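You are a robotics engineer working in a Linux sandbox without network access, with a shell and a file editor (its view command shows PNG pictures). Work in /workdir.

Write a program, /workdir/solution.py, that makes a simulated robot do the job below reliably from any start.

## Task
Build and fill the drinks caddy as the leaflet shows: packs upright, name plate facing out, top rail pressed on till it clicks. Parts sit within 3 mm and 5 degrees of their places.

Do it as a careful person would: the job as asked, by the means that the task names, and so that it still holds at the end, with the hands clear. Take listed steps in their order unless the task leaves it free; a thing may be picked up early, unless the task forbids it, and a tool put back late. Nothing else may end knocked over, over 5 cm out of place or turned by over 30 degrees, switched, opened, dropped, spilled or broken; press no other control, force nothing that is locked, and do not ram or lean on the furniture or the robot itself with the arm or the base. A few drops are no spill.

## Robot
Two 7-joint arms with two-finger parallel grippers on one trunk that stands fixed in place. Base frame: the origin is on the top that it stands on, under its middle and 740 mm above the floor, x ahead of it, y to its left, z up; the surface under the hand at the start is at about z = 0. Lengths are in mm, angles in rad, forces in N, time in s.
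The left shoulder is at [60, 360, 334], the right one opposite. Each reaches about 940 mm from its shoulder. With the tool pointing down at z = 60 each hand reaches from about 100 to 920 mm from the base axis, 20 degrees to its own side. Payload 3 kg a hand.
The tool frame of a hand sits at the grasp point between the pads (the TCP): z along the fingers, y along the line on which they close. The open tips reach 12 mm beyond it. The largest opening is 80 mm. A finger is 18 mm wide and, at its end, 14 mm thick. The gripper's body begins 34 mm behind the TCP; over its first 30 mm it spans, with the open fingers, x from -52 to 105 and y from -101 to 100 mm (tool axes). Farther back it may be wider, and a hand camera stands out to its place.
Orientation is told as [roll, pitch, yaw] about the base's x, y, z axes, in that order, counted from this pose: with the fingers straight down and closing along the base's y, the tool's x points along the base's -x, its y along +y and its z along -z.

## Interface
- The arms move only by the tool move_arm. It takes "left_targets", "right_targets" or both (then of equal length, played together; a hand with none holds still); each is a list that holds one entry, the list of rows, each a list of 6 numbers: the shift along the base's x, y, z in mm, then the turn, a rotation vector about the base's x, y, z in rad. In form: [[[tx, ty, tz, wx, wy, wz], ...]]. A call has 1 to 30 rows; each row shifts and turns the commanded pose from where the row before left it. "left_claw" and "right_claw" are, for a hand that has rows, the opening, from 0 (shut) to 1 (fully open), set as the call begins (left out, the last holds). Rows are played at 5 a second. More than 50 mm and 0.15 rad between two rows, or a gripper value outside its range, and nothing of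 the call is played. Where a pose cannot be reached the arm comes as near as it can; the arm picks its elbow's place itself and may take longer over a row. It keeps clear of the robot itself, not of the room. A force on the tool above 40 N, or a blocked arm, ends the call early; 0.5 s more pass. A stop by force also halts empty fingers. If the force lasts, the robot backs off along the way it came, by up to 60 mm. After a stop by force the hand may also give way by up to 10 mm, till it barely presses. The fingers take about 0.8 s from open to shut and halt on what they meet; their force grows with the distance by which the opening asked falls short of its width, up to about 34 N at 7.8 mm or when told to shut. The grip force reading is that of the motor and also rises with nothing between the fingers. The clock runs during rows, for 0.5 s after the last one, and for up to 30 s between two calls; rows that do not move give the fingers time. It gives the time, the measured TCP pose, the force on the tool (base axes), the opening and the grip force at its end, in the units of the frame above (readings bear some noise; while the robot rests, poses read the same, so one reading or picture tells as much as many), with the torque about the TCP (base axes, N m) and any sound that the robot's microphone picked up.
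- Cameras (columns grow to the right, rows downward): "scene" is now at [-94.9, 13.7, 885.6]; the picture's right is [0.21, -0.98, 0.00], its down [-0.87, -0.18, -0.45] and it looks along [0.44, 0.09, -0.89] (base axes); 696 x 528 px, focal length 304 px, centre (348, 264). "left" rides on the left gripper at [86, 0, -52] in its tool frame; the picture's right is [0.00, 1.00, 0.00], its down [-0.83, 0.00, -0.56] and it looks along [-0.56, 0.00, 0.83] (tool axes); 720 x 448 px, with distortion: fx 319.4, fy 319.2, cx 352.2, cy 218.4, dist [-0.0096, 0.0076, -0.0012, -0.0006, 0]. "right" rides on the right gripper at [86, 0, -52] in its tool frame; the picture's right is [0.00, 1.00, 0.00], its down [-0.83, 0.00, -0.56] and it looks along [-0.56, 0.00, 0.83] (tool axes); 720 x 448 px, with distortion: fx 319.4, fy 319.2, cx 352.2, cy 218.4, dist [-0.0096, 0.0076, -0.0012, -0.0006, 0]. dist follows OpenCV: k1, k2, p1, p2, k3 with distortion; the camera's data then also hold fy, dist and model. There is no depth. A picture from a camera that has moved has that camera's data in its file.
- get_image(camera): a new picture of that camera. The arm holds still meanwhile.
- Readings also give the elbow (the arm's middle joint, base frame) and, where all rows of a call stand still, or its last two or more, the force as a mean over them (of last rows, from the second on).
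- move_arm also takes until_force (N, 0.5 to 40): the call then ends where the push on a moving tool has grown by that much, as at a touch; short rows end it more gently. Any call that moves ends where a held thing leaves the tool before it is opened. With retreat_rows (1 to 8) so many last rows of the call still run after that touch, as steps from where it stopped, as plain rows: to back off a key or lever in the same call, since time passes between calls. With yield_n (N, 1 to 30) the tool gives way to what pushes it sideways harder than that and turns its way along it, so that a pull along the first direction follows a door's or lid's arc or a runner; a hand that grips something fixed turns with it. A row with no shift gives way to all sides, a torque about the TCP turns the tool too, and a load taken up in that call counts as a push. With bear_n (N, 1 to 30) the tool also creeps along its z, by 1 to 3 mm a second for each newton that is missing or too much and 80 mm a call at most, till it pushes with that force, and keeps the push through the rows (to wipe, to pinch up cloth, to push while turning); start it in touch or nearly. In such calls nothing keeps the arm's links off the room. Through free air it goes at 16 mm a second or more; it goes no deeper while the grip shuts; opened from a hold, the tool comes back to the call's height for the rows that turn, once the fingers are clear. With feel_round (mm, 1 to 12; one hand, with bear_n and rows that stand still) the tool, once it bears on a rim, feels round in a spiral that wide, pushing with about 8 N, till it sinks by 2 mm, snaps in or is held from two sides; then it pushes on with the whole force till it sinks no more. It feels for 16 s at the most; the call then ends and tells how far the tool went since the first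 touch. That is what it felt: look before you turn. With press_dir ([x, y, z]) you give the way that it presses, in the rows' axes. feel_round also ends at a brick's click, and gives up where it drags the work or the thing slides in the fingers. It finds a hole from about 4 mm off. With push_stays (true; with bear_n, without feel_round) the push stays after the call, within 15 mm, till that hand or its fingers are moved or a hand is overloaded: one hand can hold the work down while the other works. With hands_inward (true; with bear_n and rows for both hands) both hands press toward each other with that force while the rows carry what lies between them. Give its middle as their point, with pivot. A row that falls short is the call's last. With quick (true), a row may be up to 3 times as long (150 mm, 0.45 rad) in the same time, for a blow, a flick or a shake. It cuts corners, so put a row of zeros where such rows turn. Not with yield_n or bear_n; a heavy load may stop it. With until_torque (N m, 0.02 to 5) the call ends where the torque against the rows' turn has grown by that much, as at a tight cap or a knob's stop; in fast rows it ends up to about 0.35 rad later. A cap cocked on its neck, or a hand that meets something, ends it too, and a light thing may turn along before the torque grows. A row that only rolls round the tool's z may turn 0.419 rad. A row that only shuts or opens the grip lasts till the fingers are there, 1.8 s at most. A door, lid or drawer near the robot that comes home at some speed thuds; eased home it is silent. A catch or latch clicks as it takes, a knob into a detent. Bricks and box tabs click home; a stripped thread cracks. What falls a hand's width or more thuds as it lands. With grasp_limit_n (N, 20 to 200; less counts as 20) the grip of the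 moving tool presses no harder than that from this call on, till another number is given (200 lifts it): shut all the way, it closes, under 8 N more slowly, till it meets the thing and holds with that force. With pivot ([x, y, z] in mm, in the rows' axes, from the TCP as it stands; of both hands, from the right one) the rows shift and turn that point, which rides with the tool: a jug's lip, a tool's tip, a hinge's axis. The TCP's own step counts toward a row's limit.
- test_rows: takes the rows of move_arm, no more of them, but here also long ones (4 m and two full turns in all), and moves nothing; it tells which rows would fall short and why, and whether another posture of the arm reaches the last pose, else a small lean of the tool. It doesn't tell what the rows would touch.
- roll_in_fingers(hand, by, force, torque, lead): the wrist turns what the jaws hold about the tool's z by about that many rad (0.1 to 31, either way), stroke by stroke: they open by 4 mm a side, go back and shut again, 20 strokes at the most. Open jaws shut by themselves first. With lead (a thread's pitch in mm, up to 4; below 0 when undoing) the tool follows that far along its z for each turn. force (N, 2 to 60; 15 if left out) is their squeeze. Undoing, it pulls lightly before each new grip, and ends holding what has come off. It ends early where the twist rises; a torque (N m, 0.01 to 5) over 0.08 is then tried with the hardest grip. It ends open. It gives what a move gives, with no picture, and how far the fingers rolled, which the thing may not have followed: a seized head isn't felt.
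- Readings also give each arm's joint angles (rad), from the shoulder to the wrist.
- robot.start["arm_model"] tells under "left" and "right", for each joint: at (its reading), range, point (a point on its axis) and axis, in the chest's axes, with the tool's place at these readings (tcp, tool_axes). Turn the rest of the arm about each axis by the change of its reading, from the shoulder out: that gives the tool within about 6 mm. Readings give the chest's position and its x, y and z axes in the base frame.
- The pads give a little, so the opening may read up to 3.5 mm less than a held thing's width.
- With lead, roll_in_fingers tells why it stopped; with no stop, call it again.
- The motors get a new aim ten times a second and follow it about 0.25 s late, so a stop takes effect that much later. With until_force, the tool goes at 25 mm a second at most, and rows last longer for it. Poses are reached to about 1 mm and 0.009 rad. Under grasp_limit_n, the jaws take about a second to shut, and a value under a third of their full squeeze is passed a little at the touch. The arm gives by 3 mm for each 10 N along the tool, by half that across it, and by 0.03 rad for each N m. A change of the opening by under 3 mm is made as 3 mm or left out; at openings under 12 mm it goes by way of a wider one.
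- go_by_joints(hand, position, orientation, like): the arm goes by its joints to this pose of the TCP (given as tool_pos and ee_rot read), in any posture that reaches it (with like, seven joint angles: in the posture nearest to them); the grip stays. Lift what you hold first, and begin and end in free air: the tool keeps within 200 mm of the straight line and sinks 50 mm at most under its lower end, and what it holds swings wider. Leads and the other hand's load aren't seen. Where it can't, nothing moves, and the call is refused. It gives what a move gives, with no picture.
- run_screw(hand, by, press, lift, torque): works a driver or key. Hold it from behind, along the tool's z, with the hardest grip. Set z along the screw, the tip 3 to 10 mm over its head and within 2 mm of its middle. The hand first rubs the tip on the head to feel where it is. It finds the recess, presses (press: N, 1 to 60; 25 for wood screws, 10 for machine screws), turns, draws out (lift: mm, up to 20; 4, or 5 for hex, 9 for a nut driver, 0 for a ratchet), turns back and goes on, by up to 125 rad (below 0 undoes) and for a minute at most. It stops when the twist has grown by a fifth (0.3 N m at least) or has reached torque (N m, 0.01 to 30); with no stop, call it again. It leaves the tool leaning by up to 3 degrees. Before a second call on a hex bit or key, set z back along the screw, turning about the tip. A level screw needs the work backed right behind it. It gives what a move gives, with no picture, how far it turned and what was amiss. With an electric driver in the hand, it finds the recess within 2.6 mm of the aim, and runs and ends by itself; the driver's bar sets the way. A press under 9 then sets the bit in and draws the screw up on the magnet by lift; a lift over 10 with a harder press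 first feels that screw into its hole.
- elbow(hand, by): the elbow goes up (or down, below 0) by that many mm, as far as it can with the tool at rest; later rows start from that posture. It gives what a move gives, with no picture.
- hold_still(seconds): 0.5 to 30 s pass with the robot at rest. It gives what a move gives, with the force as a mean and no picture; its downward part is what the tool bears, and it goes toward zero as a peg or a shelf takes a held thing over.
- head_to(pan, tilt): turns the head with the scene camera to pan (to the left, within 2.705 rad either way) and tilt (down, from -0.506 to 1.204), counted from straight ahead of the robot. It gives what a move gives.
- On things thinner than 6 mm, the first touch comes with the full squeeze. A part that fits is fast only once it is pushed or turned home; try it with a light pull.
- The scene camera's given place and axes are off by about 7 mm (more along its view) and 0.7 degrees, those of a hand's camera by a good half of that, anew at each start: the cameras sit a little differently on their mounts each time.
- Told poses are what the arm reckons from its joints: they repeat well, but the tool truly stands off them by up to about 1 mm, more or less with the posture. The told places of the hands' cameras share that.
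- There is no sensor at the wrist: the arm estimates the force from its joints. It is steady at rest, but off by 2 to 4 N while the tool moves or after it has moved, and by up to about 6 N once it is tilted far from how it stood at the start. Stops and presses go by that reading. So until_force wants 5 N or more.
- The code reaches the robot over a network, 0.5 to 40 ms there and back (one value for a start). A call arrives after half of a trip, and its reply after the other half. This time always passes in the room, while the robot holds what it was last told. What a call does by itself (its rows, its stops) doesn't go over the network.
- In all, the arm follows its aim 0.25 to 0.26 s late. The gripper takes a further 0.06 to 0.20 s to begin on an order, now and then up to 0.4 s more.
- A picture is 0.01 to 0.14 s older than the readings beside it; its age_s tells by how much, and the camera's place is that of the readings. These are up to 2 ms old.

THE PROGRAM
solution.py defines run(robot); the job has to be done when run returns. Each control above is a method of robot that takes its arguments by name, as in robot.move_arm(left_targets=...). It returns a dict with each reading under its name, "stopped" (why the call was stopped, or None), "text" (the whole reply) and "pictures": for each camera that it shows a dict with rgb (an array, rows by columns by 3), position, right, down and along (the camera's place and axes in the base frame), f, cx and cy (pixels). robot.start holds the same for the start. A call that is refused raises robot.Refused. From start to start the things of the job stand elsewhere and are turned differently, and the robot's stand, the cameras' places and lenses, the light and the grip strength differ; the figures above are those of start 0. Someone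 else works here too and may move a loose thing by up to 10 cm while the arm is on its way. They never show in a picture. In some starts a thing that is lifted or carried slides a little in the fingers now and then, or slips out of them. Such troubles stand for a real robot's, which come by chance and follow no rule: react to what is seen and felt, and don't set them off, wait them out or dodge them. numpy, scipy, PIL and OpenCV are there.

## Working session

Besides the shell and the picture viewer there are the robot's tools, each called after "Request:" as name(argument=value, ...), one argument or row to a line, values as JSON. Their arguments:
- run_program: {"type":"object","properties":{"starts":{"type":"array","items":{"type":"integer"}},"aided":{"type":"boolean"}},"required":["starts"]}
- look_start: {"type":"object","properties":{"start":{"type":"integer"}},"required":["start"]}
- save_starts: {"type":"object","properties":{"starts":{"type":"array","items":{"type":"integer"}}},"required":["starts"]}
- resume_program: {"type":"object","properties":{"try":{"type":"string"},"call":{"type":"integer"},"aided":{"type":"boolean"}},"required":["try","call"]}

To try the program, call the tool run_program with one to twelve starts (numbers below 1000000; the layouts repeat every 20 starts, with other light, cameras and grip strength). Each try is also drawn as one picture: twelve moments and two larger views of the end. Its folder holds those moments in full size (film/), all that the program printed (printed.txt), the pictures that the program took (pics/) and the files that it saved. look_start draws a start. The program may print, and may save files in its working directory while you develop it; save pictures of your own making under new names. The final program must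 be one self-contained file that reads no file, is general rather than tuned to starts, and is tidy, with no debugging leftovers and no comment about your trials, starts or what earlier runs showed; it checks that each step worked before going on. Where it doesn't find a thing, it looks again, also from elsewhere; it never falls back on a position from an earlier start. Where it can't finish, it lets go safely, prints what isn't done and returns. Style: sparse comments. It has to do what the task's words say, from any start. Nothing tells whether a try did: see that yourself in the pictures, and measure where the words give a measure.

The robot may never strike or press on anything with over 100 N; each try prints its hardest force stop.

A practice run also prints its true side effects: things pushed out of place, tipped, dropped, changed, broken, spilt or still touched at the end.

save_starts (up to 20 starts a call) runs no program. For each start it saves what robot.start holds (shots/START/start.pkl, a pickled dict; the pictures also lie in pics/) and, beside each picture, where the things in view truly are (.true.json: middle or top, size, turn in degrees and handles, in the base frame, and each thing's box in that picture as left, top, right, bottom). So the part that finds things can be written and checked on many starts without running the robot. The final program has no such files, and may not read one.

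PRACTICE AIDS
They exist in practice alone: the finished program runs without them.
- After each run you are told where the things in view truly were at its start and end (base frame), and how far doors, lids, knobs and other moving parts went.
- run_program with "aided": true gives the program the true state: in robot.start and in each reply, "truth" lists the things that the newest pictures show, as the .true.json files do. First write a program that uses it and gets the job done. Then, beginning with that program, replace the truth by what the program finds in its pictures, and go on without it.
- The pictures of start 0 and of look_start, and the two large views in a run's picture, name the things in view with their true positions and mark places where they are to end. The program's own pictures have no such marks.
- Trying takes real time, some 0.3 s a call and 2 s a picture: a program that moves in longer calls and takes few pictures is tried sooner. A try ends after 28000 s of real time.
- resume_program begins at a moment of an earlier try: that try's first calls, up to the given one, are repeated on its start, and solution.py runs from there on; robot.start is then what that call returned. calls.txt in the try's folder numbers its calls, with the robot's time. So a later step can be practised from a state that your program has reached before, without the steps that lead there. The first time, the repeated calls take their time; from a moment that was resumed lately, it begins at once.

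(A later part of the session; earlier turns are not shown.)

Request:
run_program(
  starts=[61,62,63,65,66,68,69,72,74,76,78,79],
  aided=true,
)

```text
start 61: the program ran to its end; ended at 891 s after 427 calls; force stops 0; side effects: none; picture: runs/023_start61/film.png
truly, at the start (base frame, mm): caddy base middle [289.0, 185.0, 9.0], turned -89.0 degrees; long side middle [232.0, 502.0, 37.0], turned -89.0 degrees; long side middle [297.0, 503.0, 37.0], turned -89.0 degrees; thick middle wall middle [367.0, 504.0, 44.0], turned -89.0 degrees; dark divider middle [226.0, -55.0, 33.0], turned 0.0 degrees; dark divider middle [226.0, -195.0, 33.0], turned 0.0 degrees; dark divider middle [272.0, -55.0, 33.0], turned 0.0 degrees; dark divider middle [272.0, -195.0, 33.0], turned 0.0 degrees; dark divider middle [318.0, -55.0, 33.0], turned 0.0 degrees; name plate middle [318.0, -195.0, 27.0], turned -90.0 degrees; orange drink pack middle [543.0, -135.0, 23.0], turned 103.0 degrees; cocoa drink pack middle [369.0, -151.0, 51.0], turned -178.0 degrees; lemon drink pack middle [537.0, -243.0, 23.0], turned -2.0 degrees; mint drink pack middle [437.0, -169.0, 51.0], turned -173.0 degrees; berry drink pack middle [364.0, -221.0, 51.0], turned -13.0 degrees; coffee drink pack middle [409.0, 53.0, 41.0], turned -148.0 degrees
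truly, at the end (base frame, mm): caddy base middle [290.0, 188.0, 9.0], turned -89.0 degrees; long side middle [331.0, 189.0, 37.0], turned 91.0 degrees; long side middle [249.0, 188.0, 37.0], turned 91.0 degrees; thick middle wall middle [290.0, 187.0, 44.0], turned 91.0 degrees; dark divider middle [291.0, 188.0, 41.0], turned -89.0 degrees; dark divider middle [290.0, 244.0, 41.0], turned -89.0 degrees; dark divider middle [292.0, 76.0, 41.0], turned -89.0 degrees; dark divider middle [291.0, 132.0, 41.0], turned -89.0 degrees; dark divider middle [289.0, 300.0, 41.0], turned -89.0 degrees; name plate middle [229.0, 186.0, 27.0], turned -89.0 degrees; orange drink pack middle [267.0, 272.0, 59.0], turned 91.0 degrees; cocoa drink pack middle [266.0, 216.0, 59.0], turned 91.0 degrees; lemon drink pack middle [268.0, 159.0, 59.0], turned 90.0 degrees; mint drink pack middle [268.0, 104.0, 59.0], turned 91.0 degrees; berry drink pack middle [312.0, 271.0, 59.0], turned -89.0 degrees; coffee drink pack middle [312.0, 215.0, 59.0], turned 90.0 degrees
solution.py:2040: UserWarning: Gimbal lock detected. Setting third angle to zero since it is not possible to uniquely determine all angles.
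  orig = getattr(cls, name); setattr(cls, name, lambda s, *a, **k: f(orig, s, *a, **k))

start 62: the program ran to its end; ended at 349 s after 157 calls; force stops 0; side effects: none; picture: runs/023_start62/film.png
truly, at the start (base frame, mm): caddy base middle [246.0, 75.0, 9.0], turned -6.0 degrees; long side middle [231.0, 393.0, 37.0], turned -87.0 degrees; long side middle [296.0, 396.0, 37.0], turned -87.0 degrees; thick middle wall middle [366.0, 400.0, 44.0], turned -87.0 degrees; dark divider middle [224.0, -155.0, 33.0], turned 0.0 degrees; dark divider middle [225.0, -295.0, 33.0], turned 0.0 degrees; dark divider middle [270.0, -154.0, 33.0], turned 0.0 degrees; dark divider middle [271.0, -294.0, 33.0], turned 0.0 degrees; dark divider middle [316.0, -154.0, 33.0], turned 0.0 degrees; name plate middle [317.0, -294.0, 27.0], turned -90.0 degrees; orange drink pack middle [412.0, -51.0, 41.0], turned -4.0 degrees; cocoa drink pack middle [379.0, -260.0, 51.0], turned -90.0 degrees; lemon drink pack middle [445.0, -331.0, 51.0], turned -90.0 degrees; mint drink pack middle [378.0, -116.0, 51.0], turned -90.0 degrees; berry drink pack middle [379.0, -332.0, 51.0], turned -90.0 degrees; coffee drink pack middle [445.0, -259.0, 51.0], turned -90.0 degrees
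truly, at the end (base frame, mm): caddy base middle [246.0, 75.0, 9.0], turned -5.0 degrees; long side middle [243.0, 34.0, 37.0], turned 175.0 degrees; long side middle [249.0, 116.0, 37.0], turned 175.0 degrees; thick middle wall middle [390.0, 397.0, 18.0], turned -87.0 degrees; dark divider middle [224.0, -155.0, 33.0], turned 0.0 degrees; dark divider middle [225.0, -295.0, 33.0], turned 0.0 degrees; dark divider middle [270.0, -154.0, 33.0], turned 0.0 degrees; dark divider middle [271.0, -294.0, 33.0], turned 0.0 degrees; dark divider middle [316.0, -154.0, 33.0], turned 0.0 degrees; name plate middle [241.0, 14.0, 27.0], turned 175.0 degrees; orange drink pack middle [412.0, -51.0, 41.0], turned -4.0 degrees; cocoa drink pack middle [379.0, -260.0, 51.0], turned -90.0 degrees; lemon drink pack middle [445.0, -331.0, 51.0], turned -90.0 degrees; mint drink pack middle [378.0, -116.0, 51.0], turned -90.0 degrees; berry drink pack middle [567.0, -250.0, 41.0], turned -180.0 degrees; coffee drink pack middle [445.0, -259.0, 51.0], turned -90.0 degrees
middle wall: it slipped out of the fingers
middle wall: no grip suits it
middle wall: no grip suits it
middle wall: no grip suits it
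middle wall: no grip suits it
middle wall: no grip suits it
middle wall: no grip suits it
middle wall: no grip suits it
Not finished: the middle wall would not go in

start 63: the program ran to its end; ended at 862 s after 422 calls; force stops 0; side effects: none; picture: runs/023_start63/film.png
truly, at the start (base frame, mm): caddy base middle [293.0, 180.0, 9.0], turned -90.0 degrees; long side middle [224.0, 488.0, 37.0], turned -85.0 degrees; long side middle [289.0, 494.0, 37.0], turned -85.0 degrees; thick middle wall middle [359.0, 501.0, 44.0], turned -85.0 degrees; dark divider middle [226.0, -55.0, 33.0], turned 0.0 degrees; dark divider middle [226.0, -195.0, 33.0], turned 0.0 degrees; dark divider middle [272.0, -55.0, 33.0], turned 0.0 degrees; dark divider middle [272.0, -195.0, 33.0], turned 0.0 degrees; dark divider middle [318.0, -55.0, 33.0], turned 0.0 degrees; name plate middle [318.0, -195.0, 27.0], turned -90.0 degrees; orange drink pack middle [411.0, 51.0, 41.0], turned -58.0 degrees; cocoa drink pack middle [380.0, -161.0, 51.0], turned -90.0 degrees; lemon drink pack middle [450.0, -324.0, 13.0], turned 175.0 degrees; mint drink pack middle [366.0, -33.0, 51.0], turned 162.0 degrees; berry drink pack middle [380.0, -233.0, 51.0], turned -90.0 degrees; coffee drink pack middle [432.0, -152.0, 51.0], turned -70.0 degrees
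truly, at the end (base frame, mm): caddy base middle [293.0, 182.0, 9.0], turned -90.0 degrees; long side middle [334.0, 182.0, 37.0], turned 90.0 degrees; long side middle [252.0, 183.0, 37.0], turned 90.0 degrees; thick middle wall middle [293.0, 183.0, 44.0], turned 90.0 degrees; dark divider middle [293.0, 127.0, 41.0], turned -90.0 degrees; dark divider middle [293.0, 183.0, 41.0], turned -90.0 degrees; dark divider middle [293.0, 239.0, 41.0], turned 90.0 degrees; dark divider middle [293.0, 71.0, 41.0], turned -90.0 degrees; dark divider middle [293.0, 295.0, 41.0], turned 90.0 degrees; name plate middle [232.0, 182.0, 27.0], turned -90.0 degrees; orange drink pack middle [269.0, 267.0, 59.0], turned -90.0 degrees; cocoa drink pack middle [270.0, 210.0, 59.0], turned 90.0 degrees; lemon drink pack middle [270.0, 155.0, 59.0], turned -90.0 degrees; mint drink pack middle [270.0, 99.0, 59.0], turned -90.0 degrees; berry drink pack middle [316.0, 267.0, 59.0], turned 90.0 degrees; coffee drink pack middle [316.0, 211.0, 59.0], turned -90.0 degrees

start 65: the program ran to its end; ended at 1243 s after 586 calls; force stops 0; side effects: none; picture: runs/023_start65/film.png
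truly, at the start (base frame, mm): caddy base middle [232.0, 89.0, 9.0], turned -157.0 degrees; long side middle [228.0, 383.0, 37.0], turned -86.0 degrees; long side middle [292.0, 387.0, 37.0], turned -86.0 degrees; thick middle wall middle [362.0, 392.0, 44.0], turned -86.0 degrees; dark divider middle [225.0, -158.0, 33.0], turned -3.0 degrees; dark divider middle [217.0, -298.0, 33.0], turned -3.0 degrees; dark divider middle [271.0, -161.0, 33.0], turned -3.0 degrees; dark divider middle [263.0, -300.0, 33.0], turned -3.0 degrees; dark divider middle [317.0, -163.0, 33.0], turned -3.0 degrees; name plate middle [309.0, -303.0, 27.0], turned -93.0 degrees; orange drink pack middle [529.0, -169.0, 15.0], turned 113.0 degrees; cocoa drink pack middle [365.0, -304.0, 51.0], turned -80.0 degrees; lemon drink pack middle [519.0, -387.0, 13.0], turned 75.0 degrees; mint drink pack middle [365.0, -128.0, 51.0], turned -117.0 degrees; berry drink pack middle [354.0, -369.0, 51.0], turned 5.0 degrees; coffee drink pack middle [417.0, -169.0, 51.0], turned 88.0 degrees
truly, at the end (base frame, mm): caddy base middle [230.0, 89.0, 9.0], turned -157.0 degrees; long side middle [214.0, 127.0, 37.0], turned -157.0 degrees; long side middle [246.0, 51.0, 37.0], turned -157.0 degrees; thick middle wall middle [230.0, 89.0, 44.0], turned -157.0 degrees; dark divider middle [281.0, 110.0, 41.0], turned -157.0 degrees; dark divider middle [179.0, 67.0, 41.0], turned -157.0 degrees; dark divider middle [230.0, 88.0, 41.0], turned -157.0 degrees; dark divider middle [333.0, 132.0, 41.0], turned -157.0 degrees; dark divider middle [127.0, 46.0, 41.0], turned -157.0 degrees; name plate middle [206.0, 145.0, 27.0], turned 23.0 degrees; orange drink pack middle [299.0, 143.0, 59.0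], turned -157.0 degrees; cocoa drink pack middle [248.0, 121.0, 59.0], turned -157.0 degrees; lemon drink pack middle [197.0, 100.0, 59.0], turned 23.0 degrees; mint drink pack middle [144.0, 78.0, 59.0], turned 23.0 degrees; berry drink pack middle [317.0, 100.0, 59.0], turned 23.0 degrees; coffee drink pack middle [265.0, 78.0, 59.0], turned -157.0 degrees
Looking again: a divider is missing
cocoa: it slipped out of the fingers

start 66: the program ran to its end; ended at 158 s after 90 calls; force stops 0; side effects: none; picture: runs/023_start66/film.png
truly, at the start (base frame, mm): caddy base middle [243.0, 84.0, 9.0], turned 155.0 degrees; long side middle [229.0, 412.0, 37.0], turned -90.0 degrees; long side middle [294.0, 412.0, 37.0], turned -90.0 degrees; thick middle wall middle [364.0, 412.0, 44.0], turned -90.0 degrees; dark divider middle [226.0, -155.0, 33.0], turned 0.0 degrees; dark divider middle [226.0, -295.0, 33.0], turned 0.0 degrees; dark divider middle [272.0, -155.0, 33.0], turned 0.0 degrees; dark divider middle [272.0, -295.0, 33.0], turned 0.0 degrees; dark divider middle [318.0, -155.0, 33.0], turned 0.0 degrees; name plate middle [318.0, -295.0, 27.0], turned -90.0 degrees; orange drink pack middle [443.0, -46.0, 41.0], turned -7.0 degrees; cocoa drink pack middle [363.0, -261.0, 51.0], turned 18.0 degrees; lemon drink pack middle [524.0, -318.0, 13.0], turned -85.0 degrees; mint drink pack middle [469.0, -184.0, 51.0], turned -68.0 degrees; berry drink pack middle [371.0, -325.0, 51.0], turned 77.0 degrees; coffee drink pack middle [446.0, -261.0, 51.0], turned -90.0 degrees
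truly, at the end (base frame, mm): caddy base middle [243.0, 84.0, 9.0], turned 155.0 degrees; long side middle [229.0, 412.0, 37.0], turned -90.0 degrees; long side middle [294.0, 412.0, 37.0], turned -90.0 degrees; thick middle wall middle [364.0, 412.0, 44.0], turned -90.0 degrees; dark divider middle [226.0, -155.0, 33.0], turned 0.0 degrees; dark divider middle [226.0, -295.0, 33.0], turned 0.0 degrees; dark divider middle [272.0, -155.0, 33.0], turned 0.0 degrees; dark divider middle [272.0, -295.0, 33.0], turned 0.0 degrees; dark divider middle [318.0, -155.0, 33.0], turned 0.0 degrees; name plate middle [318.0, -295.0, 27.0], turned -90.0 degrees; orange drink pack middle [443.0, -46.0, 41.0], turned -7.0 degrees; cocoa drink pack middle [363.0, -261.0, 51.0], turned 18.0 degrees; lemon drink pack middle [524.0, -318.0, 13.0], turned -85.0 degrees; mint drink pack middle [469.0, -184.0, 51.0], turned -68.0 degrees; berry drink pack middle [371.0, -325.0, 51.0], turned 77.0 degrees; coffee drink pack middle [446.0, -261.0, 51.0], turned -90.0 degrees
name plate: neither of its faces can be seen
name plate: neither of its faces can be seen
name plate: neither of its faces can be seen
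name plate: neither of its faces can be seen
name plate: neither of its faces can be seen
name plate: neither of its faces can be seen
name plate: neither of its faces can be seen
name plate: neither of its faces can be seen
Not finished: the name plate would not go in

start 68: the program ran to its end; ended at 982 s after 457 calls; force stops 0; side effects: none; picture: runs/023_start68/film.png
truly, at the start (base frame, mm): caddy base middle [258.0, 196.0, 9.0], turned 178.0 degrees; long side middle [233.0, 507.0, 37.0], turned -90.0 degrees; long side middle [298.0, 507.0, 37.0], turned -90.0 degrees; thick middle wall middle [368.0, 508.0, 44.0], turned -90.0 degrees; dark divider middle [226.0, -55.0, 33.0], turned 0.0 degrees; dark divider middle [226.0, -195.0, 33.0], turned 0.0 degrees; dark divider middle [272.0, -55.0, 33.0], turned 0.0 degrees; dark divider middle [272.0, -195.0, 33.0], turned 0.0 degrees; dark divider middle [318.0, -55.0, 33.0], turned 0.0 degrees; name plate middle [318.0, -195.0, 27.0], turned -90.0 degrees; orange drink pack middle [457.0, -92.0, 51.0], turned -123.0 degrees; cocoa drink pack middle [396.0, -165.0, 51.0], turned 37.0 degrees; lemon drink pack middle [446.0, -233.0, 51.0], turned -90.0 degrees; mint drink pack middle [420.0, -23.0, 51.0], turned 106.0 degrees; berry drink pack middle [380.0, -233.0, 51.0], turned -90.0 degrees; coffee drink pack middle [544.0, -143.0, 23.0], turned 0.0 degrees
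truly, at the end (base frame, mm): caddy base middle [256.0, 196.0, 9.0], turned 178.0 degrees; long side middle [254.0, 155.0, 37.0], turned 178.0 degrees; long side middle [257.0, 236.0, 37.0], turned 178.0 degrees; thick middle wall middle [255.0, 196.0, 44.0], turned 178.0 degrees; dark divider middle [312.0, 194.0, 41.0], turned -2.0 degrees; dark divider middle [368.0, 192.0, 41.0], turned -2.0 degrees; dark divider middle [199.0, 197.0, 41.0], turned 178.0 degrees; dark divider middle [256.0, 195.0, 41.0], turned 178.0 degrees; dark divider middle [144.0, 199.0, 41.0], turned -2.0 degrees; name plate middle [258.0, 257.0, 27.0], turned 178.0 degrees; orange drink pack middle [341.0, 216.0, 59.0], turned -2.0 degrees; cocoa drink pack middle [286.0, 217.0, 59.0], turned 179.0 degrees; lemon drink pack middle [229.0, 219.0, 59.0], turned 179.0 degrees; mint drink pack middle [173.0, 221.0, 59.0], turned 178.0 degrees; berry drink pack middle [227.0, 172.0, 59.0], turned 178.0 degrees; coffee drink pack middle [284.0, 173.0, 59.0], turned 178.0 degrees

start 69: the program ran to its end; ended at 704 s after 317 calls; force stops 0; side effects: none; picture: runs/023_start69/film.png
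truly, at the start (base frame, mm): caddy base middle [322.0, 213.0, 9.0], turned -178.0 degrees; long side middle [224.0, 478.0, 37.0], turned -85.0 degrees; long side middle [288.0, 484.0, 37.0], turned -85.0 degrees; thick middle wall middle [358.0, 491.0, 44.0], turned -85.0 degrees; dark divider middle [226.0, -55.0, 33.0], turned 0.0 degrees; dark divider middle [226.0, -195.0, 33.0], turned 0.0 degrees; dark divider middle [272.0, -55.0, 33.0], turned 0.0 degrees; dark divider middle [272.0, -195.0, 33.0], turned 0.0 degrees; dark divider middle [318.0, -55.0, 33.0], turned 0.0 degrees; name plate middle [318.0, -195.0, 27.0], turned -90.0 degrees; orange drink pack middle [446.0, -89.0, 51.0], turned -90.0 degrees; cocoa drink pack middle [380.0, -161.0, 51.0], turned -90.0 degrees; lemon drink pack middle [533.0, -265.0, 13.0], turned 86.0 degrees; mint drink pack middle [362.0, -15.0, 51.0], turned -171.0 degrees; berry drink pack middle [380.0, -233.0, 51.0], turned -90.0 degrees; coffee drink pack middle [446.0, -161.0, 51.0], turned -90.0 degrees
truly, at the end (base frame, mm): caddy base middle [321.0, 213.0, 9.0], turned -178.0 degrees; long side middle [322.0, 172.0, 37.0], turned -178.0 degrees; long side middle [319.0, 254.0, 37.0], turned -178.0 degrees; thick middle wall middle [321.0, 213.0, 44.0], turned -178.0 degrees; dark divider middle [320.0, 212.0, 41.0], turned 2.0 degrees; dark divider middle [433.0, 217.0, 41.0], turned 2.0 degrees; dark divider middle [264.0, 211.0, 41.0], turned -178.0 degrees; dark divider middle [376.0, 215.0, 41.0], turned 2.0 degrees; dark divider middle [209.0, 209.0, 41.0], turned 2.0 degrees; name plate middle [318.0, 274.0, 27.0], turned -178.0 degrees; orange drink pack middle [446.0, -89.0, 51.0], turned -90.0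 degrees; cocoa drink pack middle [567.0, -350.0, 41.0], turned -180.0 degrees; lemon drink pack middle [533.0, -265.0, 13.0], turned 86.0 degrees; mint drink pack middle [362.0, -15.0, 51.0], turned -171.0 degrees; berry drink pack middle [237.0, 187.0, 59.0], turned -178.0 degrees; coffee drink pack middle [349.0, 191.0, 59.0], turned -178.0 degrees
malt: the malt pack cannot be gripped
malt: the malt pack cannot be gripped
malt: the malt pack cannot be gripped
malt: the malt pack cannot be gripped
malt: the malt pack cannot be gripped
malt: the malt pack cannot be gripped
malt: the malt pack cannot be gripped
malt: the malt pack cannot be gripped
Not finished: the malt would not go in

start 72: the program ran to its end; ended at 992 s after 471 calls; force stops 0; side effects: none; picture: runs/023_start72/film.png
truly, at the start (base frame, mm): caddy base middle [236.0, 184.0, 9.0], turned -161.0 degrees; long side middle [225.0, 508.0, 37.0], turned -96.0 degrees; long side middle [289.0, 501.0, 37.0], turned -96.0 degrees; thick middle wall middle [359.0, 494.0, 44.0], turned -96.0 degrees; dark divider middle [226.0, -55.0, 33.0], turned 0.0 degrees; dark divider middle [226.0, -195.0, 33.0], turned 0.0 degrees; dark divider middle [272.0, -55.0, 33.0], turned 0.0 degrees; dark divider middle [272.0, -195.0, 33.0], turned 0.0 degrees; dark divider middle [318.0, -55.0, 33.0], turned 0.0 degrees; name plate middle [318.0, -195.0, 27.0], turned -90.0 degrees; orange drink pack middle [537.0, -61.0, 15.0], turned -67.0 degrees; cocoa drink pack middle [380.0, -161.0, 51.0], turned -90.0 degrees; lemon drink pack middle [448.0, -330.0, 23.0], turned 68.0 degrees; mint drink pack middle [399.0, -7.0, 51.0], turned 75.0 degrees; berry drink pack middle [380.0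, -233.0, 51.0], turned -90.0 degrees; coffee drink pack middle [465.0, -178.0, 51.0], turned 2.0 degrees
truly, at the end (base frame, mm): caddy base middle [236.0, 184.0, 9.0], turned -161.0 degrees; long side middle [223.0, 223.0, 37.0], turned -161.0 degrees; long side middle [250.0, 145.0, 37.0], turned -161.0 degrees; thick middle wall middle [236.0, 185.0, 44.0], turned -161.0 degrees; dark divider middle [289.0, 203.0, 41.0], turned 19.0 degrees; dark divider middle [342.0, 221.0, 41.0], turned -161.0 degrees; dark divider middle [236.0, 184.0, 41.0], turned 19.0 degrees; dark divider middle [183.0, 166.0, 41.0], turned -160.0 degrees; dark divider middle [131.0, 147.0, 41.0], turned 19.0 degrees; name plate middle [217.0, 243.0, 27.0], turned -161.0 degrees; orange drink pack middle [309.0, 233.0, 59.0], turned -160.0 degrees; cocoa drink pack middle [257.0, 216.0, 59.0], turned -161.0 degrees; lemon drink pack middle [203.0, 197.0, 59.0], turned 20.0 degrees; mint drink pack middle [150.0, 179.0, 59.0], turned 19.0 degrees; berry drink pack middle [324.0, 189.0, 59.0], turned 19.0 degrees; coffee drink pack middle [271.0, 172.0, 59.0], turned 19.0 degrees

start 74: the program ran to its end; ended at 868 s after 406 calls; force stops 0; side effects: none; picture: runs/023_start74/film.png
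truly, at the start (base frame, mm): caddy base middle [298.0, 180.0, 9.0], turned -88.0 degrees; long side middle [238.0, 485.0, 37.0], turned -90.0 degrees; long side middle [303.0, 485.0, 37.0], turned -90.0 degrees; thick middle wall middle [373.0, 485.0, 44.0], turned -90.0 degrees; dark divider middle [226.0, -55.0, 33.0], turned 0.0 degrees; dark divider middle [226.0, -195.0, 33.0], turned 0.0 degrees; dark divider middle [272.0, -55.0, 33.0], turned 0.0 degrees; dark divider middle [272.0, -195.0, 33.0], turned 0.0 degrees; dark divider middle [318.0, -55.0, 33.0], turned 0.0 degrees; name plate middle [318.0, -195.0, 27.0], turned -90.0 degrees; orange drink pack middle [466.0, -189.0, 51.0], turned -65.0 degrees; cocoa drink pack middle [412.0, -150.0, 51.0], turned -94.0 degrees; lemon drink pack middle [468.0, -252.0, 51.0], turned 25.0 degrees; mint drink pack middle [380.0, -17.0, 51.0], turned -90.0 degrees; berry drink pack middle [408.0, -255.0, 51.0], turned 104.0 degrees; coffee drink pack middle [419.0, 47.0, 41.0], turned 91.0 degrees
truly, at the end (base frame, mm): caddy base middle [298.0, 181.0, 9.0], turned -88.0 degrees; long side middle [339.0, 183.0, 37.0], turned 92.0 degrees; long side middle [257.0, 180.0, 37.0], turned 92.0 degrees; thick middle wall middle [297.0, 181.0, 44.0], turned 92.0 degrees; dark divider middle [298.0, 181.0, 41.0], turned -88.0 degrees; dark divider middle [296.0, 237.0, 41.0], turned -88.0 degrees; dark divider middle [301.0, 69.0, 41.0], turned -88.0 degrees; dark divider middle [294.0, 293.0, 41.0], turned -88.0 degrees; dark divider middle [300.0, 125.0, 41.0], turned -88.0 degrees; name plate middle [237.0, 178.0, 27.0], turned -88.0 degrees; orange drink pack middle [272.0, 265.0, 59.0], turned -88.0 degrees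; cocoa drink pack middle [274.0, 208.0, 59.0], turned -88.0 degrees; lemon drink pack middle [276.0, 152.0, 59.0], turned -88.0 degrees; mint drink pack middle [278.0, 96.0, 59.0], turned -88.0 degrees; berry drink pack middle [318.0, 266.0, 59.0], turned -88.0 degrees; coffee drink pack middle [320.0, 209.0, 59.0], turned 92.0 degrees

start 76: the program ran to its end; ended at 940 s after 465 calls; force stops 0; side effects: none; picture: runs/023_start76/film.png
truly, at the start (base frame, mm): caddy base middle [274.0, 189.0, 9.0], turned -165.0 degrees; long side middle [225.0, 506.0, 37.0], turned -85.0 degrees; long side middle [289.0, 512.0, 37.0], turned -85.0 degrees; thick middle wall middle [359.0, 519.0, 44.0], turned -85.0 degrees; dark divider middle [222.0, -61.0, 33.0], turned 2.0 degrees; dark divider middle [227.0, -201.0, 33.0], turned 2.0 degrees; dark divider middle [268.0, -59.0, 33.0], turned 2.0 degrees; dark divider middle [273.0, -199.0, 33.0], turned 2.0 degrees; dark divider middle [314.0, -58.0, 33.0], turned 2.0 degrees; name plate middle [319.0, -197.0, 27.0], turned -88.0 degrees; orange drink pack middle [443.0, -87.0, 51.0], turned -88.0 degrees; cocoa drink pack middle [369.0, -201.0, 51.0], turned 171.0 degrees; lemon drink pack middle [544.0, -210.0, 23.0], turned 117.0 degrees; mint drink pack middle [375.0, -18.0, 51.0], turned -88.0 degrees; berry drink pack middle [396.0, -261.0, 51.0], turned -89.0 degrees; coffee drink pack middle [445.0, -159.0, 51.0], turned -88.0 degrees
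truly, at the end (base frame, mm): caddy base middle [277.0, 191.0, 9.0], turned -166.0 degrees; long side middle [288.0, 152.0, 37.0], turned -166.0 degrees; long side middle [267.0, 231.0, 37.0], turned -166.0 degrees; thick middle wall middle [277.0, 192.0, 44.0], turned -166.0 degrees; dark divider middle [278.0, 191.0, 41.0], turned 14.0 degrees; dark divider middle [386.0, 219.0, 41.0], turned -166.0 degrees; dark divider middle [223.0, 177.0, 41.0], turned 14.0 degrees; dark divider middle [332.0, 205.0, 41.0], turned -166.0 degrees; dark divider middle [169.0, 163.0, 41.0], turned 14.0 degrees; name plate middle [262.0, 251.0, 27.0], turned -165.0 degrees; orange drink pack middle [354.0, 234.0, 59.0], turned 14.0 degrees; cocoa drink pack middle [300.0, 220.0, 59.0], turned -165.0 degrees; lemon drink pack middle [245.0, 206.0, 59.0], turned 15.0 degrees; mint drink pack middle [190.0, 193.0, 59.0], turned -165.0 degrees; berry drink pack middle [365.0, 191.0, 59.0], turned -166.0 degrees; coffee drink pack middle [311.0, 175.0, 59.0], turned 14.0 degrees
solution.py:2040: UserWarning: Gimbal lock detected. Setting third angle to zero since it is not possible to uniquely determine all angles.
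  orig = getattr(cls, name); setattr(cls, name, lambda s, *a, **k: f(orig, s, *a, **k))

start 78: the program ran to its end; ended at 1003 s after 485 calls; force stops 0; side effects: none; picture: runs/023_start78/film.png
truly, at the start (base frame, mm): caddy base middle [258.0, 92.0, 9.0], turned -31.0 degrees; long side middle [231.0, 388.0, 37.0], turned -86.0 degrees; long side middle [296.0, 392.0, 37.0], turned -86.0 degrees; thick middle wall middle [366.0, 396.0, 44.0], turned -86.0 degrees; dark divider middle [226.0, -155.0, 33.0], turned 0.0 degrees; dark divider middle [226.0, -295.0, 33.0], turned 0.0 degrees; dark divider middle [272.0, -155.0, 33.0], turned 0.0 degrees; dark divider middle [272.0, -295.0, 33.0], turned 0.0 degrees; dark divider middle [318.0, -155.0, 33.0], turned 0.0 degrees; name plate middle [318.0, -295.0, 27.0], turned -90.0 degrees; orange drink pack middle [446.0, -189.0, 51.0], turned -90.0 degrees; cocoa drink pack middle [380.0, -261.0, 51.0], turned -90.0 degrees; lemon drink pack middle [444.0, -437.0, 23.0], turned 75.0 degrees; mint drink pack middle [403.0, -93.0, 51.0], turned 80.0 degrees; berry drink pack middle [380.0, -333.0, 51.0], turned -90.0 degrees; coffee drink pack middle [531.0, -295.0, 13.0], turned 67.0 degrees
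truly, at the end (base frame, mm): caddy base middle [258.0, 92.0, 9.0], turned -31.0 degrees; long side middle [237.0, 57.0, 37.0], turned 149.0 degrees; long side middle [279.0, 127.0, 37.0], turned 149.0 degrees; thick middle wall middle [258.0, 92.0, 44.0], turned 149.0 degrees; dark divider middle [259.0, 92.0, 41.0], turned -31.0 degrees; dark divider middle [306.0, 64.0, 41.0], turned -31.0 degrees; dark divider middle [162.0, 149.0, 41.0], turned 149.0 degrees; dark divider middle [355.0, 35.0, 41.0], turned -31.0 degrees; dark divider middle [210.0, 121.0, 41.0], turned -31.0 degrees; name plate middle [227.0, 39.0, 27.0], turned 149.0 degrees; orange drink pack middle [175.0, 115.0, 59.0], turned 149.0 degrees; cocoa drink pack middle [223.0, 87.0, 59.0], turned -31.0 degrees; lemon drink pack middle [270.0, 57.0, 59.0], turned -30.0 degrees; mint drink pack middle [319.0, 30.0, 59.0], turned -31.0 degrees; berry drink pack middle [198.0, 154.0, 59.0], turned -31.0 degrees; coffee drink pack middle [246.0, 127.0, 59.0], turned -31.0 degrees

start 79: the program ran to its end; ended at 1171 s after 533 calls; force stops 0; side effects: none; picture: runs/023_start79/film.png
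truly, at the start (base frame, mm): caddy base middle [305.0, 182.0, 9.0], turned 83.0 degrees; long side middle [233.0, 485.0, 37.0], turned -87.0 degrees; long side middle [298.0, 488.0, 37.0], turned -87.0 degrees; thick middle wall middle [368.0, 491.0, 44.0], turned -87.0 degrees; dark divider middle [226.0, -55.0, 33.0], turned 0.0 degrees; dark divider middle [226.0, -195.0, 33.0], turned 0.0 degrees; dark divider middle [272.0, -55.0, 33.0], turned 0.0 degrees; dark divider middle [272.0, -195.0, 33.0], turned 0.0 degrees; dark divider middle [318.0, -55.0, 33.0], turned 0.0 degrees; name plate middle [318.0, -195.0, 27.0], turned -90.0 degrees; orange drink pack middle [380.0, -81.0, 51.0], turned -2.0 degrees; cocoa drink pack middle [380.0, -161.0, 51.0], turned -90.0 degrees; lemon drink pack middle [433.0, -331.0, 23.0], turned 86.0 degrees; mint drink pack middle [380.0, -17.0, 51.0], turned -90.0 degrees; berry drink pack middle [376.0, -258.0, 51.0], turned -59.0 degrees; coffee drink pack middle [446.0, -161.0, 51.0], turned -90.0 degrees
truly, at the end (base frame, mm): caddy base middle [305.0, 182.0, 9.0], turned 83.0 degrees; long side middle [264.0, 187.0, 37.0], turned 83.0 degrees; long side middle [345.0, 176.0, 37.0], turned 83.0 degrees; thick middle wall middle [305.0, 181.0, 44.0], turned 83.0 degrees; dark divider middle [319.0, 293.0, 41.0], turned -97.0 degrees; dark divider middle [312.0, 237.0, 41.0], turned -97.0 degrees; dark divider middle [298.0, 126.0, 41.0], turned -97.0 degrees; dark divider middle [291.0, 70.0, 41.0], turned -97.0 degrees; dark divider middle [305.0, 182.0, 41.0], turned -97.0 degrees; name plate middle [365.0, 174.0, 27.0], turned 83.0 degrees; orange drink pack middle [317.0, 96.0, 59.0], turned -96.0 degrees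; cocoa drink pack middle [324.0, 151.0, 59.0], turned -97.0 degrees; lemon drink pack middle [331.0, 207.0, 59.0], turned 83.0 degrees; mint drink pack middle [338.0, 261.0, 59.0], turned -97.0 degrees; berry drink pack middle [272.0, 100.0, 59.0], turned 83.0 degrees; coffee drink pack middle [279.0, 156.0, 59.0], turned -97.0 degrees
middle wall: it may have slid in the fingers
middle wall: it stopped 14 mm above its place
divider: it may have slid in the fingers
divider: it slipped out of the fingers
cocoa: it slipped out of the fingers
orange: it may have slid in the fingers
```

```bash
cd /workdir && cat /tmp/dry_all.txt | tail -7 | cut -c1-700; for s in 68 69; do echo == $s; grep -E "INSTALL|PRINT" runs/023_start$s/log.txt | cut -c1-150 | tail -16; done
```

```text
9 rows 2047 135s coc/L(0.0;c0)>asidenam(0.4;c3)>0.4;0 lon/L(0.2,x-28;c4)>0.2;0 lon/L(0.6;c3)>0.6;0 mid/L(0.2;c2)>0.2;0 div/L(0.2;c2)>0.2;0 div(0.2;c3)>0.2;0 div(0.4;c2)>0.4;0 cha(0.2;c1)>asidediv/L(0.4;c4)>0.4;0 div/L(0.2;c3)>0.2;0 mal/L(0.4;c1)>0.4;0 cof/L(0.2;c0)>0.2;0 ber/L(0.2;c1)>0.2;0 ora/L(0.2;c0)>0.2;0 min/L(0.6;c2)>0.6;0 lem/L(0.4;c7)<H0,0>>0.6;0 coc(0.2;c0)>0.2;0 cha(0.2;c1)>asidecha(0.0;c1)>0.0;0 top/L(0.2;c1)>0.2;0 
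11 rows 1987 127s ber/L(0.0;c0)>asidenam(0.2;c8)>0.2;3 lon/L(0.2;c3)>0.2;0 lon/L(0.6;c2)>0.6;0 mid/L(0.2;c2)>0.2;0 div(0.4;c3)>0.4;0 div(0.2;c1)>0.2;0 coc(0.2;c0)>asidediv(0.4;c2)>0.4;0 min(0.0;c0)>asidediv(0.2;c1)>0.2;0 div(0.2;c1)>0.2;0 ber(0.2;c2)>0.2;0 cof(0.2;c1)>0.2;0 cha(0.0;c0)>0.0;0 mal(0.0;c1)>0.0;0 ora/L(0.4;c3)>0.4;0 coc/L(0.4;c1)>0.4;0 lem/L(0.2;c0)>0.2;0 min/L(0.2;c1)>0.2;0 top/L(0.2;c0)>0.2;0 
12 rows 2082 103s coc/L(0.0;c0)>asidenam/L(0.6;c7)>0.6;0 lon/L(0.4,x-84;c4)>0.4;0 lon/L(0.4;c1)>0.4;0 mid/L(0.2,x-28;c4)>0.2;1 div/L(0.4;c4)>0.4;0 div/L(0.2;c4)>0.2;0 div/L(0.2;c2)>0.2;0 div(0.4;c3)>0.4;0 cha(0.2;c0)>asidediv/L(0.4;c3)>0.4;0 mal/L(0.4;c2)>0.4;0 cha/L(0.4;c1)>0.4;0 cof/L(0.2;c1)>0.2;0 ber/L(0.2;c1)>0.2;0 min/L(0.6;c2)>0.6;0 lem(0.2;c8)<H0,0>>0.8;0 coc/L(0.4;c3)>0.4;0 ora/L(0.6;c10)>asideora/L(0.2;c2)>0.2;0 top/L(0.4;c2)>0.4;0 
13 rows 2015 103s ber/L(0.0;c0)>asidenam(0.4;c3)>0.4;0 lon/L(0.6;c3)>0.6;0 lon/L(0.2;c2)>0.2;0 mid/L(0.2;c2)>0.2;0 div/L(0.4;c4)>0.4;0 div/L(0.2;c2)>0.2;0 div(0.4;c4)>0.4;0 div(0.4;c2)>0.4;0 cof(0.0;c0)>asidediv/L(0.4;c3)>0.4;0 ber/L(0.6;c2)>0.6;0 cof/L(0.4;c1)>0.4;0 cha/L(0.2;c0)>0.2;0 min/L(0.0;c1)>asidemal/L(0.2;c1)>0.2;0 ora/L(0.6;c3)>0.8;0 coc/L(0.2;c0)>0.2;0 lem/L(0.2;c0)>0.2;0 min/L(0.2;c1)>0.2;0 top/L(0.2;c0)>0.2;0 
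14 rows 2147 143s ora/L(0.0;c0)>asidelem/L(0.2;c0)>asideber/L(0.2;c0)>asidenam(0.8,x32;c7)>0.8;1 lon/L(0.2,x-28;c3)>0.2;0 lon/L(0.6;c2)>0.6;0 mid/L(0.2;c2)>0.2;0 div(0.4;c3)>0.4;0 div(0.4;c3)>0.4;1 div(0.2;c1)>0.2;0 min(0.0;c0)>asidediv(0.2;c1)>0.2;0 div(0.2;c1)>0.2;0 cof/L(0.2;c1)>0.2;0 cha/L(0.2;c0)>0.2;0 mal/L(0.2;c1)>0.2;0 ora/L(0.4;c1)>0.4;0 coc/L(0.4;c2)>0.4;0 lem/L(0.2;c0)>0.2;0 min(0.0;c2)>0.0;0 ber(0.2;c0)>asideber/L(0.4;c2)>0.4;0 top/L(0.2;c0)>0.2;0 
15 rows 2014 133s ber/L(0.0;c0)>asidenam(0.8,x32;c8)>0.8;1 lon/L(0.2,x-28;c3)>0.2;0 lon/L(0.6;c2)>0.6;0 mid/L(0.2;c2)>0.2;0 div(0.4;c3)>0.4;0 div(0.4;c3)>0.4;1 div(0.4;c2)>0.4;0 min(0.0;c0)>asidediv(0.4;c2)>0.4;0 div(0.2;c1)>0.2;0 ber/L(0.2;c2)>0.2;0 cof/L(0.2;c0)>0.2;0 mal/L(0.2;c1)>0.2;0 ora/L(0.2;c0)>0.2;0 coc/L(0.4;c2)>0.4;0 lem/L(0.2;c0)>0.2;0 min/L(0.2;c1)>0.2;0 cha/L(0.0;c1)>asidecha/L(0.4;c1)>0.4;0 top/L(0.2;c0)>0.2;0 
16 rows 1836 64s cha/L(0.0;c0)>asidenam/L(0.4,x-32;c5)>0.4;0 lon/L(0.2,x-28;c3)>0.2;0 lon/L(0.6;c2)>0.6;0 mid/L(0.2;c2)>0.2;0 div/L(0.4;c2)>0.4;0 div/L(0.2;c2)>0.2;0 div/L(0.2;c3)>0.2;1 div(0.4;c3)>0.4;0 div(0.4;c2)>0.4;0 mal/L(0.6;c3)>0.6;0 cha/L(0.4;c1)>0.4;0 cof/L(0.2;c0)>0.2;0 ber/L(0.2;c1)>0.2;0 min/L(0.6;c2)>0.6;0 lem(0.2;c7)<H0,0>>0.6;0 coc/L(0.2;c1)>0.2;0 ora/L(0.2;c1)>0.2;0 top/L(0.4;c1)>0.4;0 
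== 68
[120 248s r440] === INSTALL long side
[146 297s r500] === INSTALL middle wall
[172 348s r622] === INSTALL divider
[190 405s r719] === INSTALL divider
[205 455s r799] === INSTALL divider
[220 488s r854] === INSTALL divider
[244 539s r939] === INSTALL divider
[278 608s r1053] === INSTALL malt
[293 636s r1108] === INSTALL coffee
[323 713s r1291] === INSTALL berry
[337 741s r1351] === INSTALL chai
[366 798s r1490] === INSTALL mint
[385 836s r1568] === INSTALL lemon
[407 883s r1685] === INSTALL cocoa
[422 915s r1735] === INSTALL orange
[438 945s r1796] === INSTALL top rail
== 69
[193 418s r787] === INSTALL divider
[213 466s r878] === INSTALL divider
[228 498s r933] === INSTALL divider
[266 574s r1059] === INSTALL berry
[280 601s r1128] === INSTALL chai
[299 638s r1208] === INSTALL coffee
[314 667s r1270] === INSTALL malt
[314 667s r1275] PRINT malt: the malt pack cannot be gripped
[314 667s r1281] PRINT malt: the malt pack cannot be gripped
[314 667s r1285] PRINT malt: the malt pack cannot be gripped
[314 667s r1290] PRINT malt: the malt pack cannot be gripped
[314 667s r1295] PRINT malt: the malt pack cannot be gripped
[314 667s r1300] PRINT malt: the malt pack cannot be gripped
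[314 667s r1306] PRINT malt: the malt pack cannot be gripped
[314 667s r1313] PRINT malt: the malt pack cannot be gripped
[314 667s r1313] PRINT Not finished: the malt would not go in
```

```bash
cd /workdir && sed -n 262,297p src/h_handling.py; cat src/g_scene.py
```

```text
        if self.feel_grasp(giver, giver.look()) < SEEN:
            return self.inspect(giver)
        thing.T = giver.T @ inv(giver.grasp)
        self.travel(taker, thing.T @ grip.grasp @ pose(-EZ * HOVER), grip.width + OPEN_BY)
        views, screens = [taker.look()], [(Shape(np.vstack([HAND, finger_boxes(giver.width)])), giver.T)]
        found = snap(views, thing.shape, thing.T, (4, 4, 3, 0, 0, 0), screens, taker.T[:3, :3])
        thing.T = fit(views, thing.shape, found, (2.5, 2.5, 1.5, 0.012, 0.012, 0.012), screens, prior=thing.T, axes=taker.T[:3, :3])
        if support(views, thing.shape, thing.T, screens, 2) < SEEN or not self.close_on(thing, grip, -taker.T[:3, 2]):
            return self.inspect(giver)
        self.let_go(giver, OPEN_BY, -giver.T[:3, 2])
        self.park(giver)

    def ready(self, thing, goals, height=0):
        """The grip and goal with which the held thing can come down to this height, after changing hands if need be."""
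        for _ in range(6):
            arm = next(arm for arm in self.arms.values() if arm.held is thing)
            grips = self.deliveries(thing, [Grip(0, arm, arm.grasp, arm.opening)], [shifted(goal, EZ * height) for goal in goals])
            for grip, _ in self.least_blocked(thing, grips, False)[:1]:
                return grip._replace(goal=shifted(grip.goal, -EZ * height))
            self.hand_over(arm, goals)
        raise Trouble("it cannot be held as it has to be")

    def spots_for(self, up, shared=False):
        """Poses for a pack on the bare table, with its side `up` on top."""
        R = Rotation.align_vectors([EZ], [up])[0].as_matrix()
        rest = pose(-R @ (0, 0, 41) + EZ * (np.abs(up) @ (PACK.hi - PACK.lo) / 2), R)
        return [flat(*spot, yaw) @ rest for spot in self.bare_spots(shared) for yaw in np.arange(8) * PI / 4]

    def set_aside(self, pack, waiting=()):
        """Stands a pack on a bare spot, or else lays it there as it lies."""
        for goals in (lambda: self.spots_for(EZ, True), lambda: self.spots_for(EZ), lambda: self.spots_for(upward(pack.T))):
            if self.fetch(pack, goals, waiting):
                return self.set_down(self.ready(pack, goals()))
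        raise Trouble("the %s pack cannot be gripped" % pack.name)

    def set_down(self, grip):


# ---------------------------------------------------------------- knowing where things are

# For each hand: where its camera looks (point, distance, yaw, tilt), and what it seeks in which part of the table.
LOOKS = {"left": (((400, 520, 0), 370, 0, 0.6), ((340, 480, 30), 290, 1.0, 0.45), ((380, 200, 0), 400, -0.6, 0.6),
                  ((300, 140, 0), 370, -1.0, 0.45)),
         "right": (((450, -400, 0), 400, 0, 0.6), ((420, -330, 20), 320, 1.6, 0.1), ((380, -170, 20), 320, 3.0, 0.1),
                   ((450, -120, 0), 400, 0, 0.6), ((400, -130, 20), 300, 0, 0.1), ((400, -100, 20), 320, -1.2, 0.1),
                   ((330, 60, 0), 400, 0.6, 0.6))}
KIT = {"left": (("long side", SIDE, 2), ("middle wall", MIDDLE, 1), ("top rail", RAIL, 1)),
       "right": (("divider", DIVIDER, 5), ("pack", PACK, 8), ("name plate", PLATE, 1))}
ZONES = {"left": ((150, 520), (250, 660)), "right": ((180, 620), (-520, 150)), "base": ((150, 420), (-30, 330))}
SEEN = 0.5


class Scene(Cell):
    def __init__(self, robot):
        super().__init__(robot)
        self.base, self.leaflet = Thing("base", BASE, None), Thing("leaflet", LEAFLET, None)
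        self.overviews = {}

    def screens(self, *apart):
        held = {arm.held: (Shape(arm.held.shape.boxes + GROW * 2), arm.T @ inv(arm.grasp))
                for arm in self.arms.values() if arm.held}
        return [held.get(thing, (thing.shape, thing.T)) for thing in self.things if thing not in apart and not thing.lost]

    def looks_of(self, thing):
        """The shape to know a thing by: the base counts with what has been built on it."""
        parts = [(part.shape, part.home) for part in self.things if part.home is not None and part.shape is not PACK]
        return built_shape(parts) if thing is self.base else thing.shape

    def loose(self, shape=None):
        return [thing for thing in self.things if thing.home is None and thing not in (self.base, self.leaflet)
                and shape in (None, thing.shape)]

    def move_base(self, T):
        self.base.T = T
        for thing in self.things:
            if thing.home is not None:
                thing.T = T @ thing.home

    def look_round(self, arm, at, count, distance=240):
        poses = [arm.viewpoint(at, distance, yaw, tilt) for yaw in np.arange(12) * PI / 6 for tilt in (0.7, 0.35, 0)]
        return [self.view(arm, T) for T in self.varied(arm, poses, count)]

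    def glance(self, arm, thing):
        """A picture of a thing from aside, at the least turn of the hand."""
        yaw = np.arctan2(-arm.T[1, 0], -arm.T[0, 0])
        for turn in (0.7, 1.4, 2.2, 0):
            poses = [arm.viewpoint(thing.middle, 230, yaw + way * turn, tilt) for way in (-1, 1) for tilt in (0, 0.35)]
            for T in self.usable(arm, poses, 20, 2)[:1]:
                return [self.view(arm, T)]
        return [arm.look()]

    def survey(self):
        for arm in self.arms.values():
            known = list(self.things)
            for swing in (0, 0.35, -0.35):
                self.things = list(known)
                try:
                    self.take_stock(arm, swing)
                    break
                except Trouble as trouble:
                    print("Looking again:", trouble)
            else:
                raise Trouble("not all parts were found")
        self.outlines = self.trays()

    def take_stock(self, arm, swing):
        poses = [arm.viewpoint(at, distance, yaw + swing, tilt) for at, distance, yaw, tilt in LOOKS[arm.side]]
        views = [self.view(arm, T) for T in poses if self.usable(arm, [T], 10, 10)]
        self.find_base(arm, views)
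        self.overviews[arm.side] = views
        if len(self.overviews) == 2:
            self.find_leaflet(sum(self.overviews.values(), []))
        for name, shape, count in KIT[arm.side]:
            if shape is PACK:
                self.things += self.find_packs(views, ZONES[arm.side], list(TINTS))
                continue
            found = search(views, shape, ZONES[arm.side], count + 1, (TRAY_TOP,), RESTS[:1], self.screens())
            if len(found) < count or found[count - 1][0] < 0.6:
                raise Trouble("a %s is missing" % name)
            self.things += [Thing(name, shape, T) for _, T in found[:count]]

    def find_base(self, arm, views):
        """Finds the base, and from it how this hand's camera sits."""
        def merit(T):
            return sum(sorted(support([view], BASE, snap([view], BASE, T, (16, 16, 12, 0, 0, 0.04))) for view in views)[-2:])

        base = self.base
        base.T = max(candidates(views, BASE, 0, ZONES["base"], 6, step=2.5) + [base.T] * (base in self.things), key=merit)
        close = self.look_round(arm, base.middle, 5)
        calibrate(arm, views + close, base)
        base.T = max((base.T, base.T @ ABOUT_FACE), key=lambda T: support(close, SLOT, T))
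        if len(close) < 3 or support(close, BASE, base.T) < 0.6:
            raise Trouble("the base is not clear to see")
        arm.recentre(pad_offset(views + close, arm.width))
        arm.doubt = 0
        if base not in self.things:
            self.things.append(base)

    def find_leaflet(self, views):
        found = [fit(views, LEAFLET, snap(views, LEAFLET, leaning(LEAFLET_X, y), (14, 25, 3, 0, 0, 0.05)),
                     (8, 8, 2, 0.005, 0.01, 0.03)) for y in range(10, 330, 40)]
        self.leaflet.T = max(found, key=lambda T: support(views, LEAFLET, T))
        if support(views, LEAFLET, self.leaflet.T) < SEEN:
            raise Trouble("the leaflet is not clear to see")
        self.things.append(self.leaflet)

    def find_packs(self, views, region, flavours, floors=(0, TRAY_TOP)):
        screens = self.screens()
        found = search(views, PACK, region, len(flavours) + 4, floors, RESTS, screens)
        found = [(score, T) for score, T in found if score > SEEN]
        others = [screens + [(PACK, U) for score, U in found if U is not T and score > 0.6] for _, T in found]
        tints = [tint_of(views, T, hiding) for (_, T), hiding in zip(found, others)]
        cost = np.array([[(norm(tint - TINTS[flavour]) / 0.3) ** 2 + (0.8 - score) * 4
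                          for tint, (score, _) in zip(tints, found)] for flavour in flavours])
        rows, columns = linear_sum_assignment(cost)
        if len(rows) < len(flavours) or cost[rows, columns].max() > 1.3:
            raise Trouble("a pack is missing")
        packs = []
        for flavour, k in zip(flavours, columns):
            T = found[k][1] if found[k][1][2, 2] > -0.7 else found[k][1] @ HEAD_DOWN
            wrong_way = uprightness(views, T, others[k]) < (-0.5 if T[2, 2] > 0.7 else 0)
            packs.append(Thing(flavour, PACK, T @ HEAD_DOWN if wrong_way else T))
        return packs

    def spot(self, views, thing, reach=5.0):
        """Corrects the pose of a resting thing from new pictures; tells whether they show it there."""
        shape, screens, prior = self.looks_of(thing), self.screens(thing), levelled(thing.shape, thing.T)
        turn = 1.6 / np.max(shape.hi - shape.lo)
        T = snap(views, shape, prior, (reach, reach, 1.2, 0, 0, reach * turn), screens)
        T = fit(views, shape, T, (reach / 2, reach / 2, 1, 0.003, 0.003, reach * turn), screens, prior=prior)
        if support(views, shape, T, screens, 1) < SEEN:
            return False
        if thing is self.base:
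            self.move_base(flat(*T[:3, 3], yaw_of(T)))
        else:
            thing.T = T
        return True

    def find_lost(self):
        for thing in self.things:
            if thing.lost:
                self.find_again(thing)

    def find_again(self, thing):
        """Seeks a thing that is no longer where it was, near there first."""
        thing.lost, at = True, thing.middle * (1, 1, 0)
        busy = [arm for arm in self.arms.values() if arm.held]
        arm = busy[0] if busy else self.arms["left" if at[1] > 220 else "right"]
        for distance, reach in ((300, 150), (400, 300)):
            views = self.look_round(arm, at, 4, distance)
            region = [around(at[0], reach), around(at[1], reach)]
            try:
                self.seek(views, thing, region)
                thing.lost = False
                return
            except Trouble as trouble:
                print("Looking again:", trouble)
        raise Trouble("the %s is not to be found" % thing.name)

    def seek(self, views, thing, region):
        if thing.shape is PACK:
            thing.T = self.find_packs(views, region, [thing.name], (0, TRAY_TOP, BASE_TOP))[0].T
            return
        if thing is self.base:
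            scored = []
            for T in candidates(views, BASE, 0, region, 4, step=2):
                for turned in (T, T @ ABOUT_FACE):
                    self.move_base(turned)
                    if self.spot(views, thing, 8):
                        scored.append((sum(support(views, shape, thing.T, self.screens()) for shape in (BASE, SLOT)), thing.T))
            if not scored:
                raise Trouble("the base is missing")
            self.move_base(max(scored, key=lambda item: item[0])[1])
            return
        found = search(views, thing.shape, region, 3, (0, TRAY_TOP, BASE_TOP), RESTS[:2], self.screens())
        if not found or found[0][0] < 0.6:
            raise Trouble("the %s is missing" % thing.name)
        thing.T = found[0][1]

    def face_plate(self, plate):
        """Turns the name plate's axes so that its printed face is the one toward -y."""
        arm, marks = self.arms["left" if plate.middle[1] > 220 else "right"], {}
        for side in sorted((-1, 1), key=lambda side: side * plate.T[0, 1]):
            out = side * plate.T[:3, 1]
            yaw = np.arctan2(-out[1], -out[0])
            poses = [arm.viewpoint(plate.middle, distance, yaw + swing, tilt)
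                     for distance in (220, 270) for swing in (0, -0.4, 0.4) for tilt in (0, 0.12)]
            for T in self.usable(arm, poses, 15)[:2]:
                views = [self.view(arm, T)]
                if not self.spot(views, plate):
                    plate.lost = True
                    raise Trouble("it is no longer there")
                mark = lettering(views, plate.T, side, self.screens(plate))
                if mark is not None:
                    marks[side] = mark
                    break
            if marks.get(side, 0) > 0.03:
                break
        if not marks:
            raise Trouble("neither of its faces can be seen")
        side = max(marks, key=marks.get)
        if (side if len(marks) == 2 or marks[side] > 0.018 else -side) > 0:
            plate.T = plate.T @ ABOUT_FACE

    def trays(self):
        """The two trays, placed by the parts that stand in their racks."""
        trays = []
        for racked, ahead in ((self.loose(MIDDLE), -35), (self.loose(DIVIDER) + self.loose(PLATE), 60)):
            yaw = np.median([yaw_of(thing.T) % PI for thing in racked]) - PI / 2
            local = np.median([thing.T[:3, 3] @ rot(EZ * yaw) for thing in racked], 0)
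            trays.append(Thing("tray", TRAY, flat(0, 0, 0, yaw) @ flat(local[0] + ahead, local[1], 0)))
        return trays

    def bare_spots(self, shared):
        """Points of the table with nothing round them, which one hand reaches easily, or both if shared."""
        spots = np.array([(x, y, 0) for x in range(380, 670, 47) for y in range(-600, -90, 50)], float)
        costs = np.array([arm.postures([pose(spot + 78 * EZ, DOWN) for spot in spots])[1] for arm in self.arms.values()])
        easy = (costs.max(0) if shared else costs.min(0)) < 1.5
        needed = np.array([box((-40, 40), (-40, 40), (3, 110)), box((-45, 45), (-100, 100), (110, 260))])
        room = separations(solids(needed, [pose(spot) for spot in spots]), self.obstacles(floor=False), 20).reshape(-1, 2).min(1)
        return sorted(spots[easy & (room > 10)], key=lambda spot: -spot[1])[:8]
```

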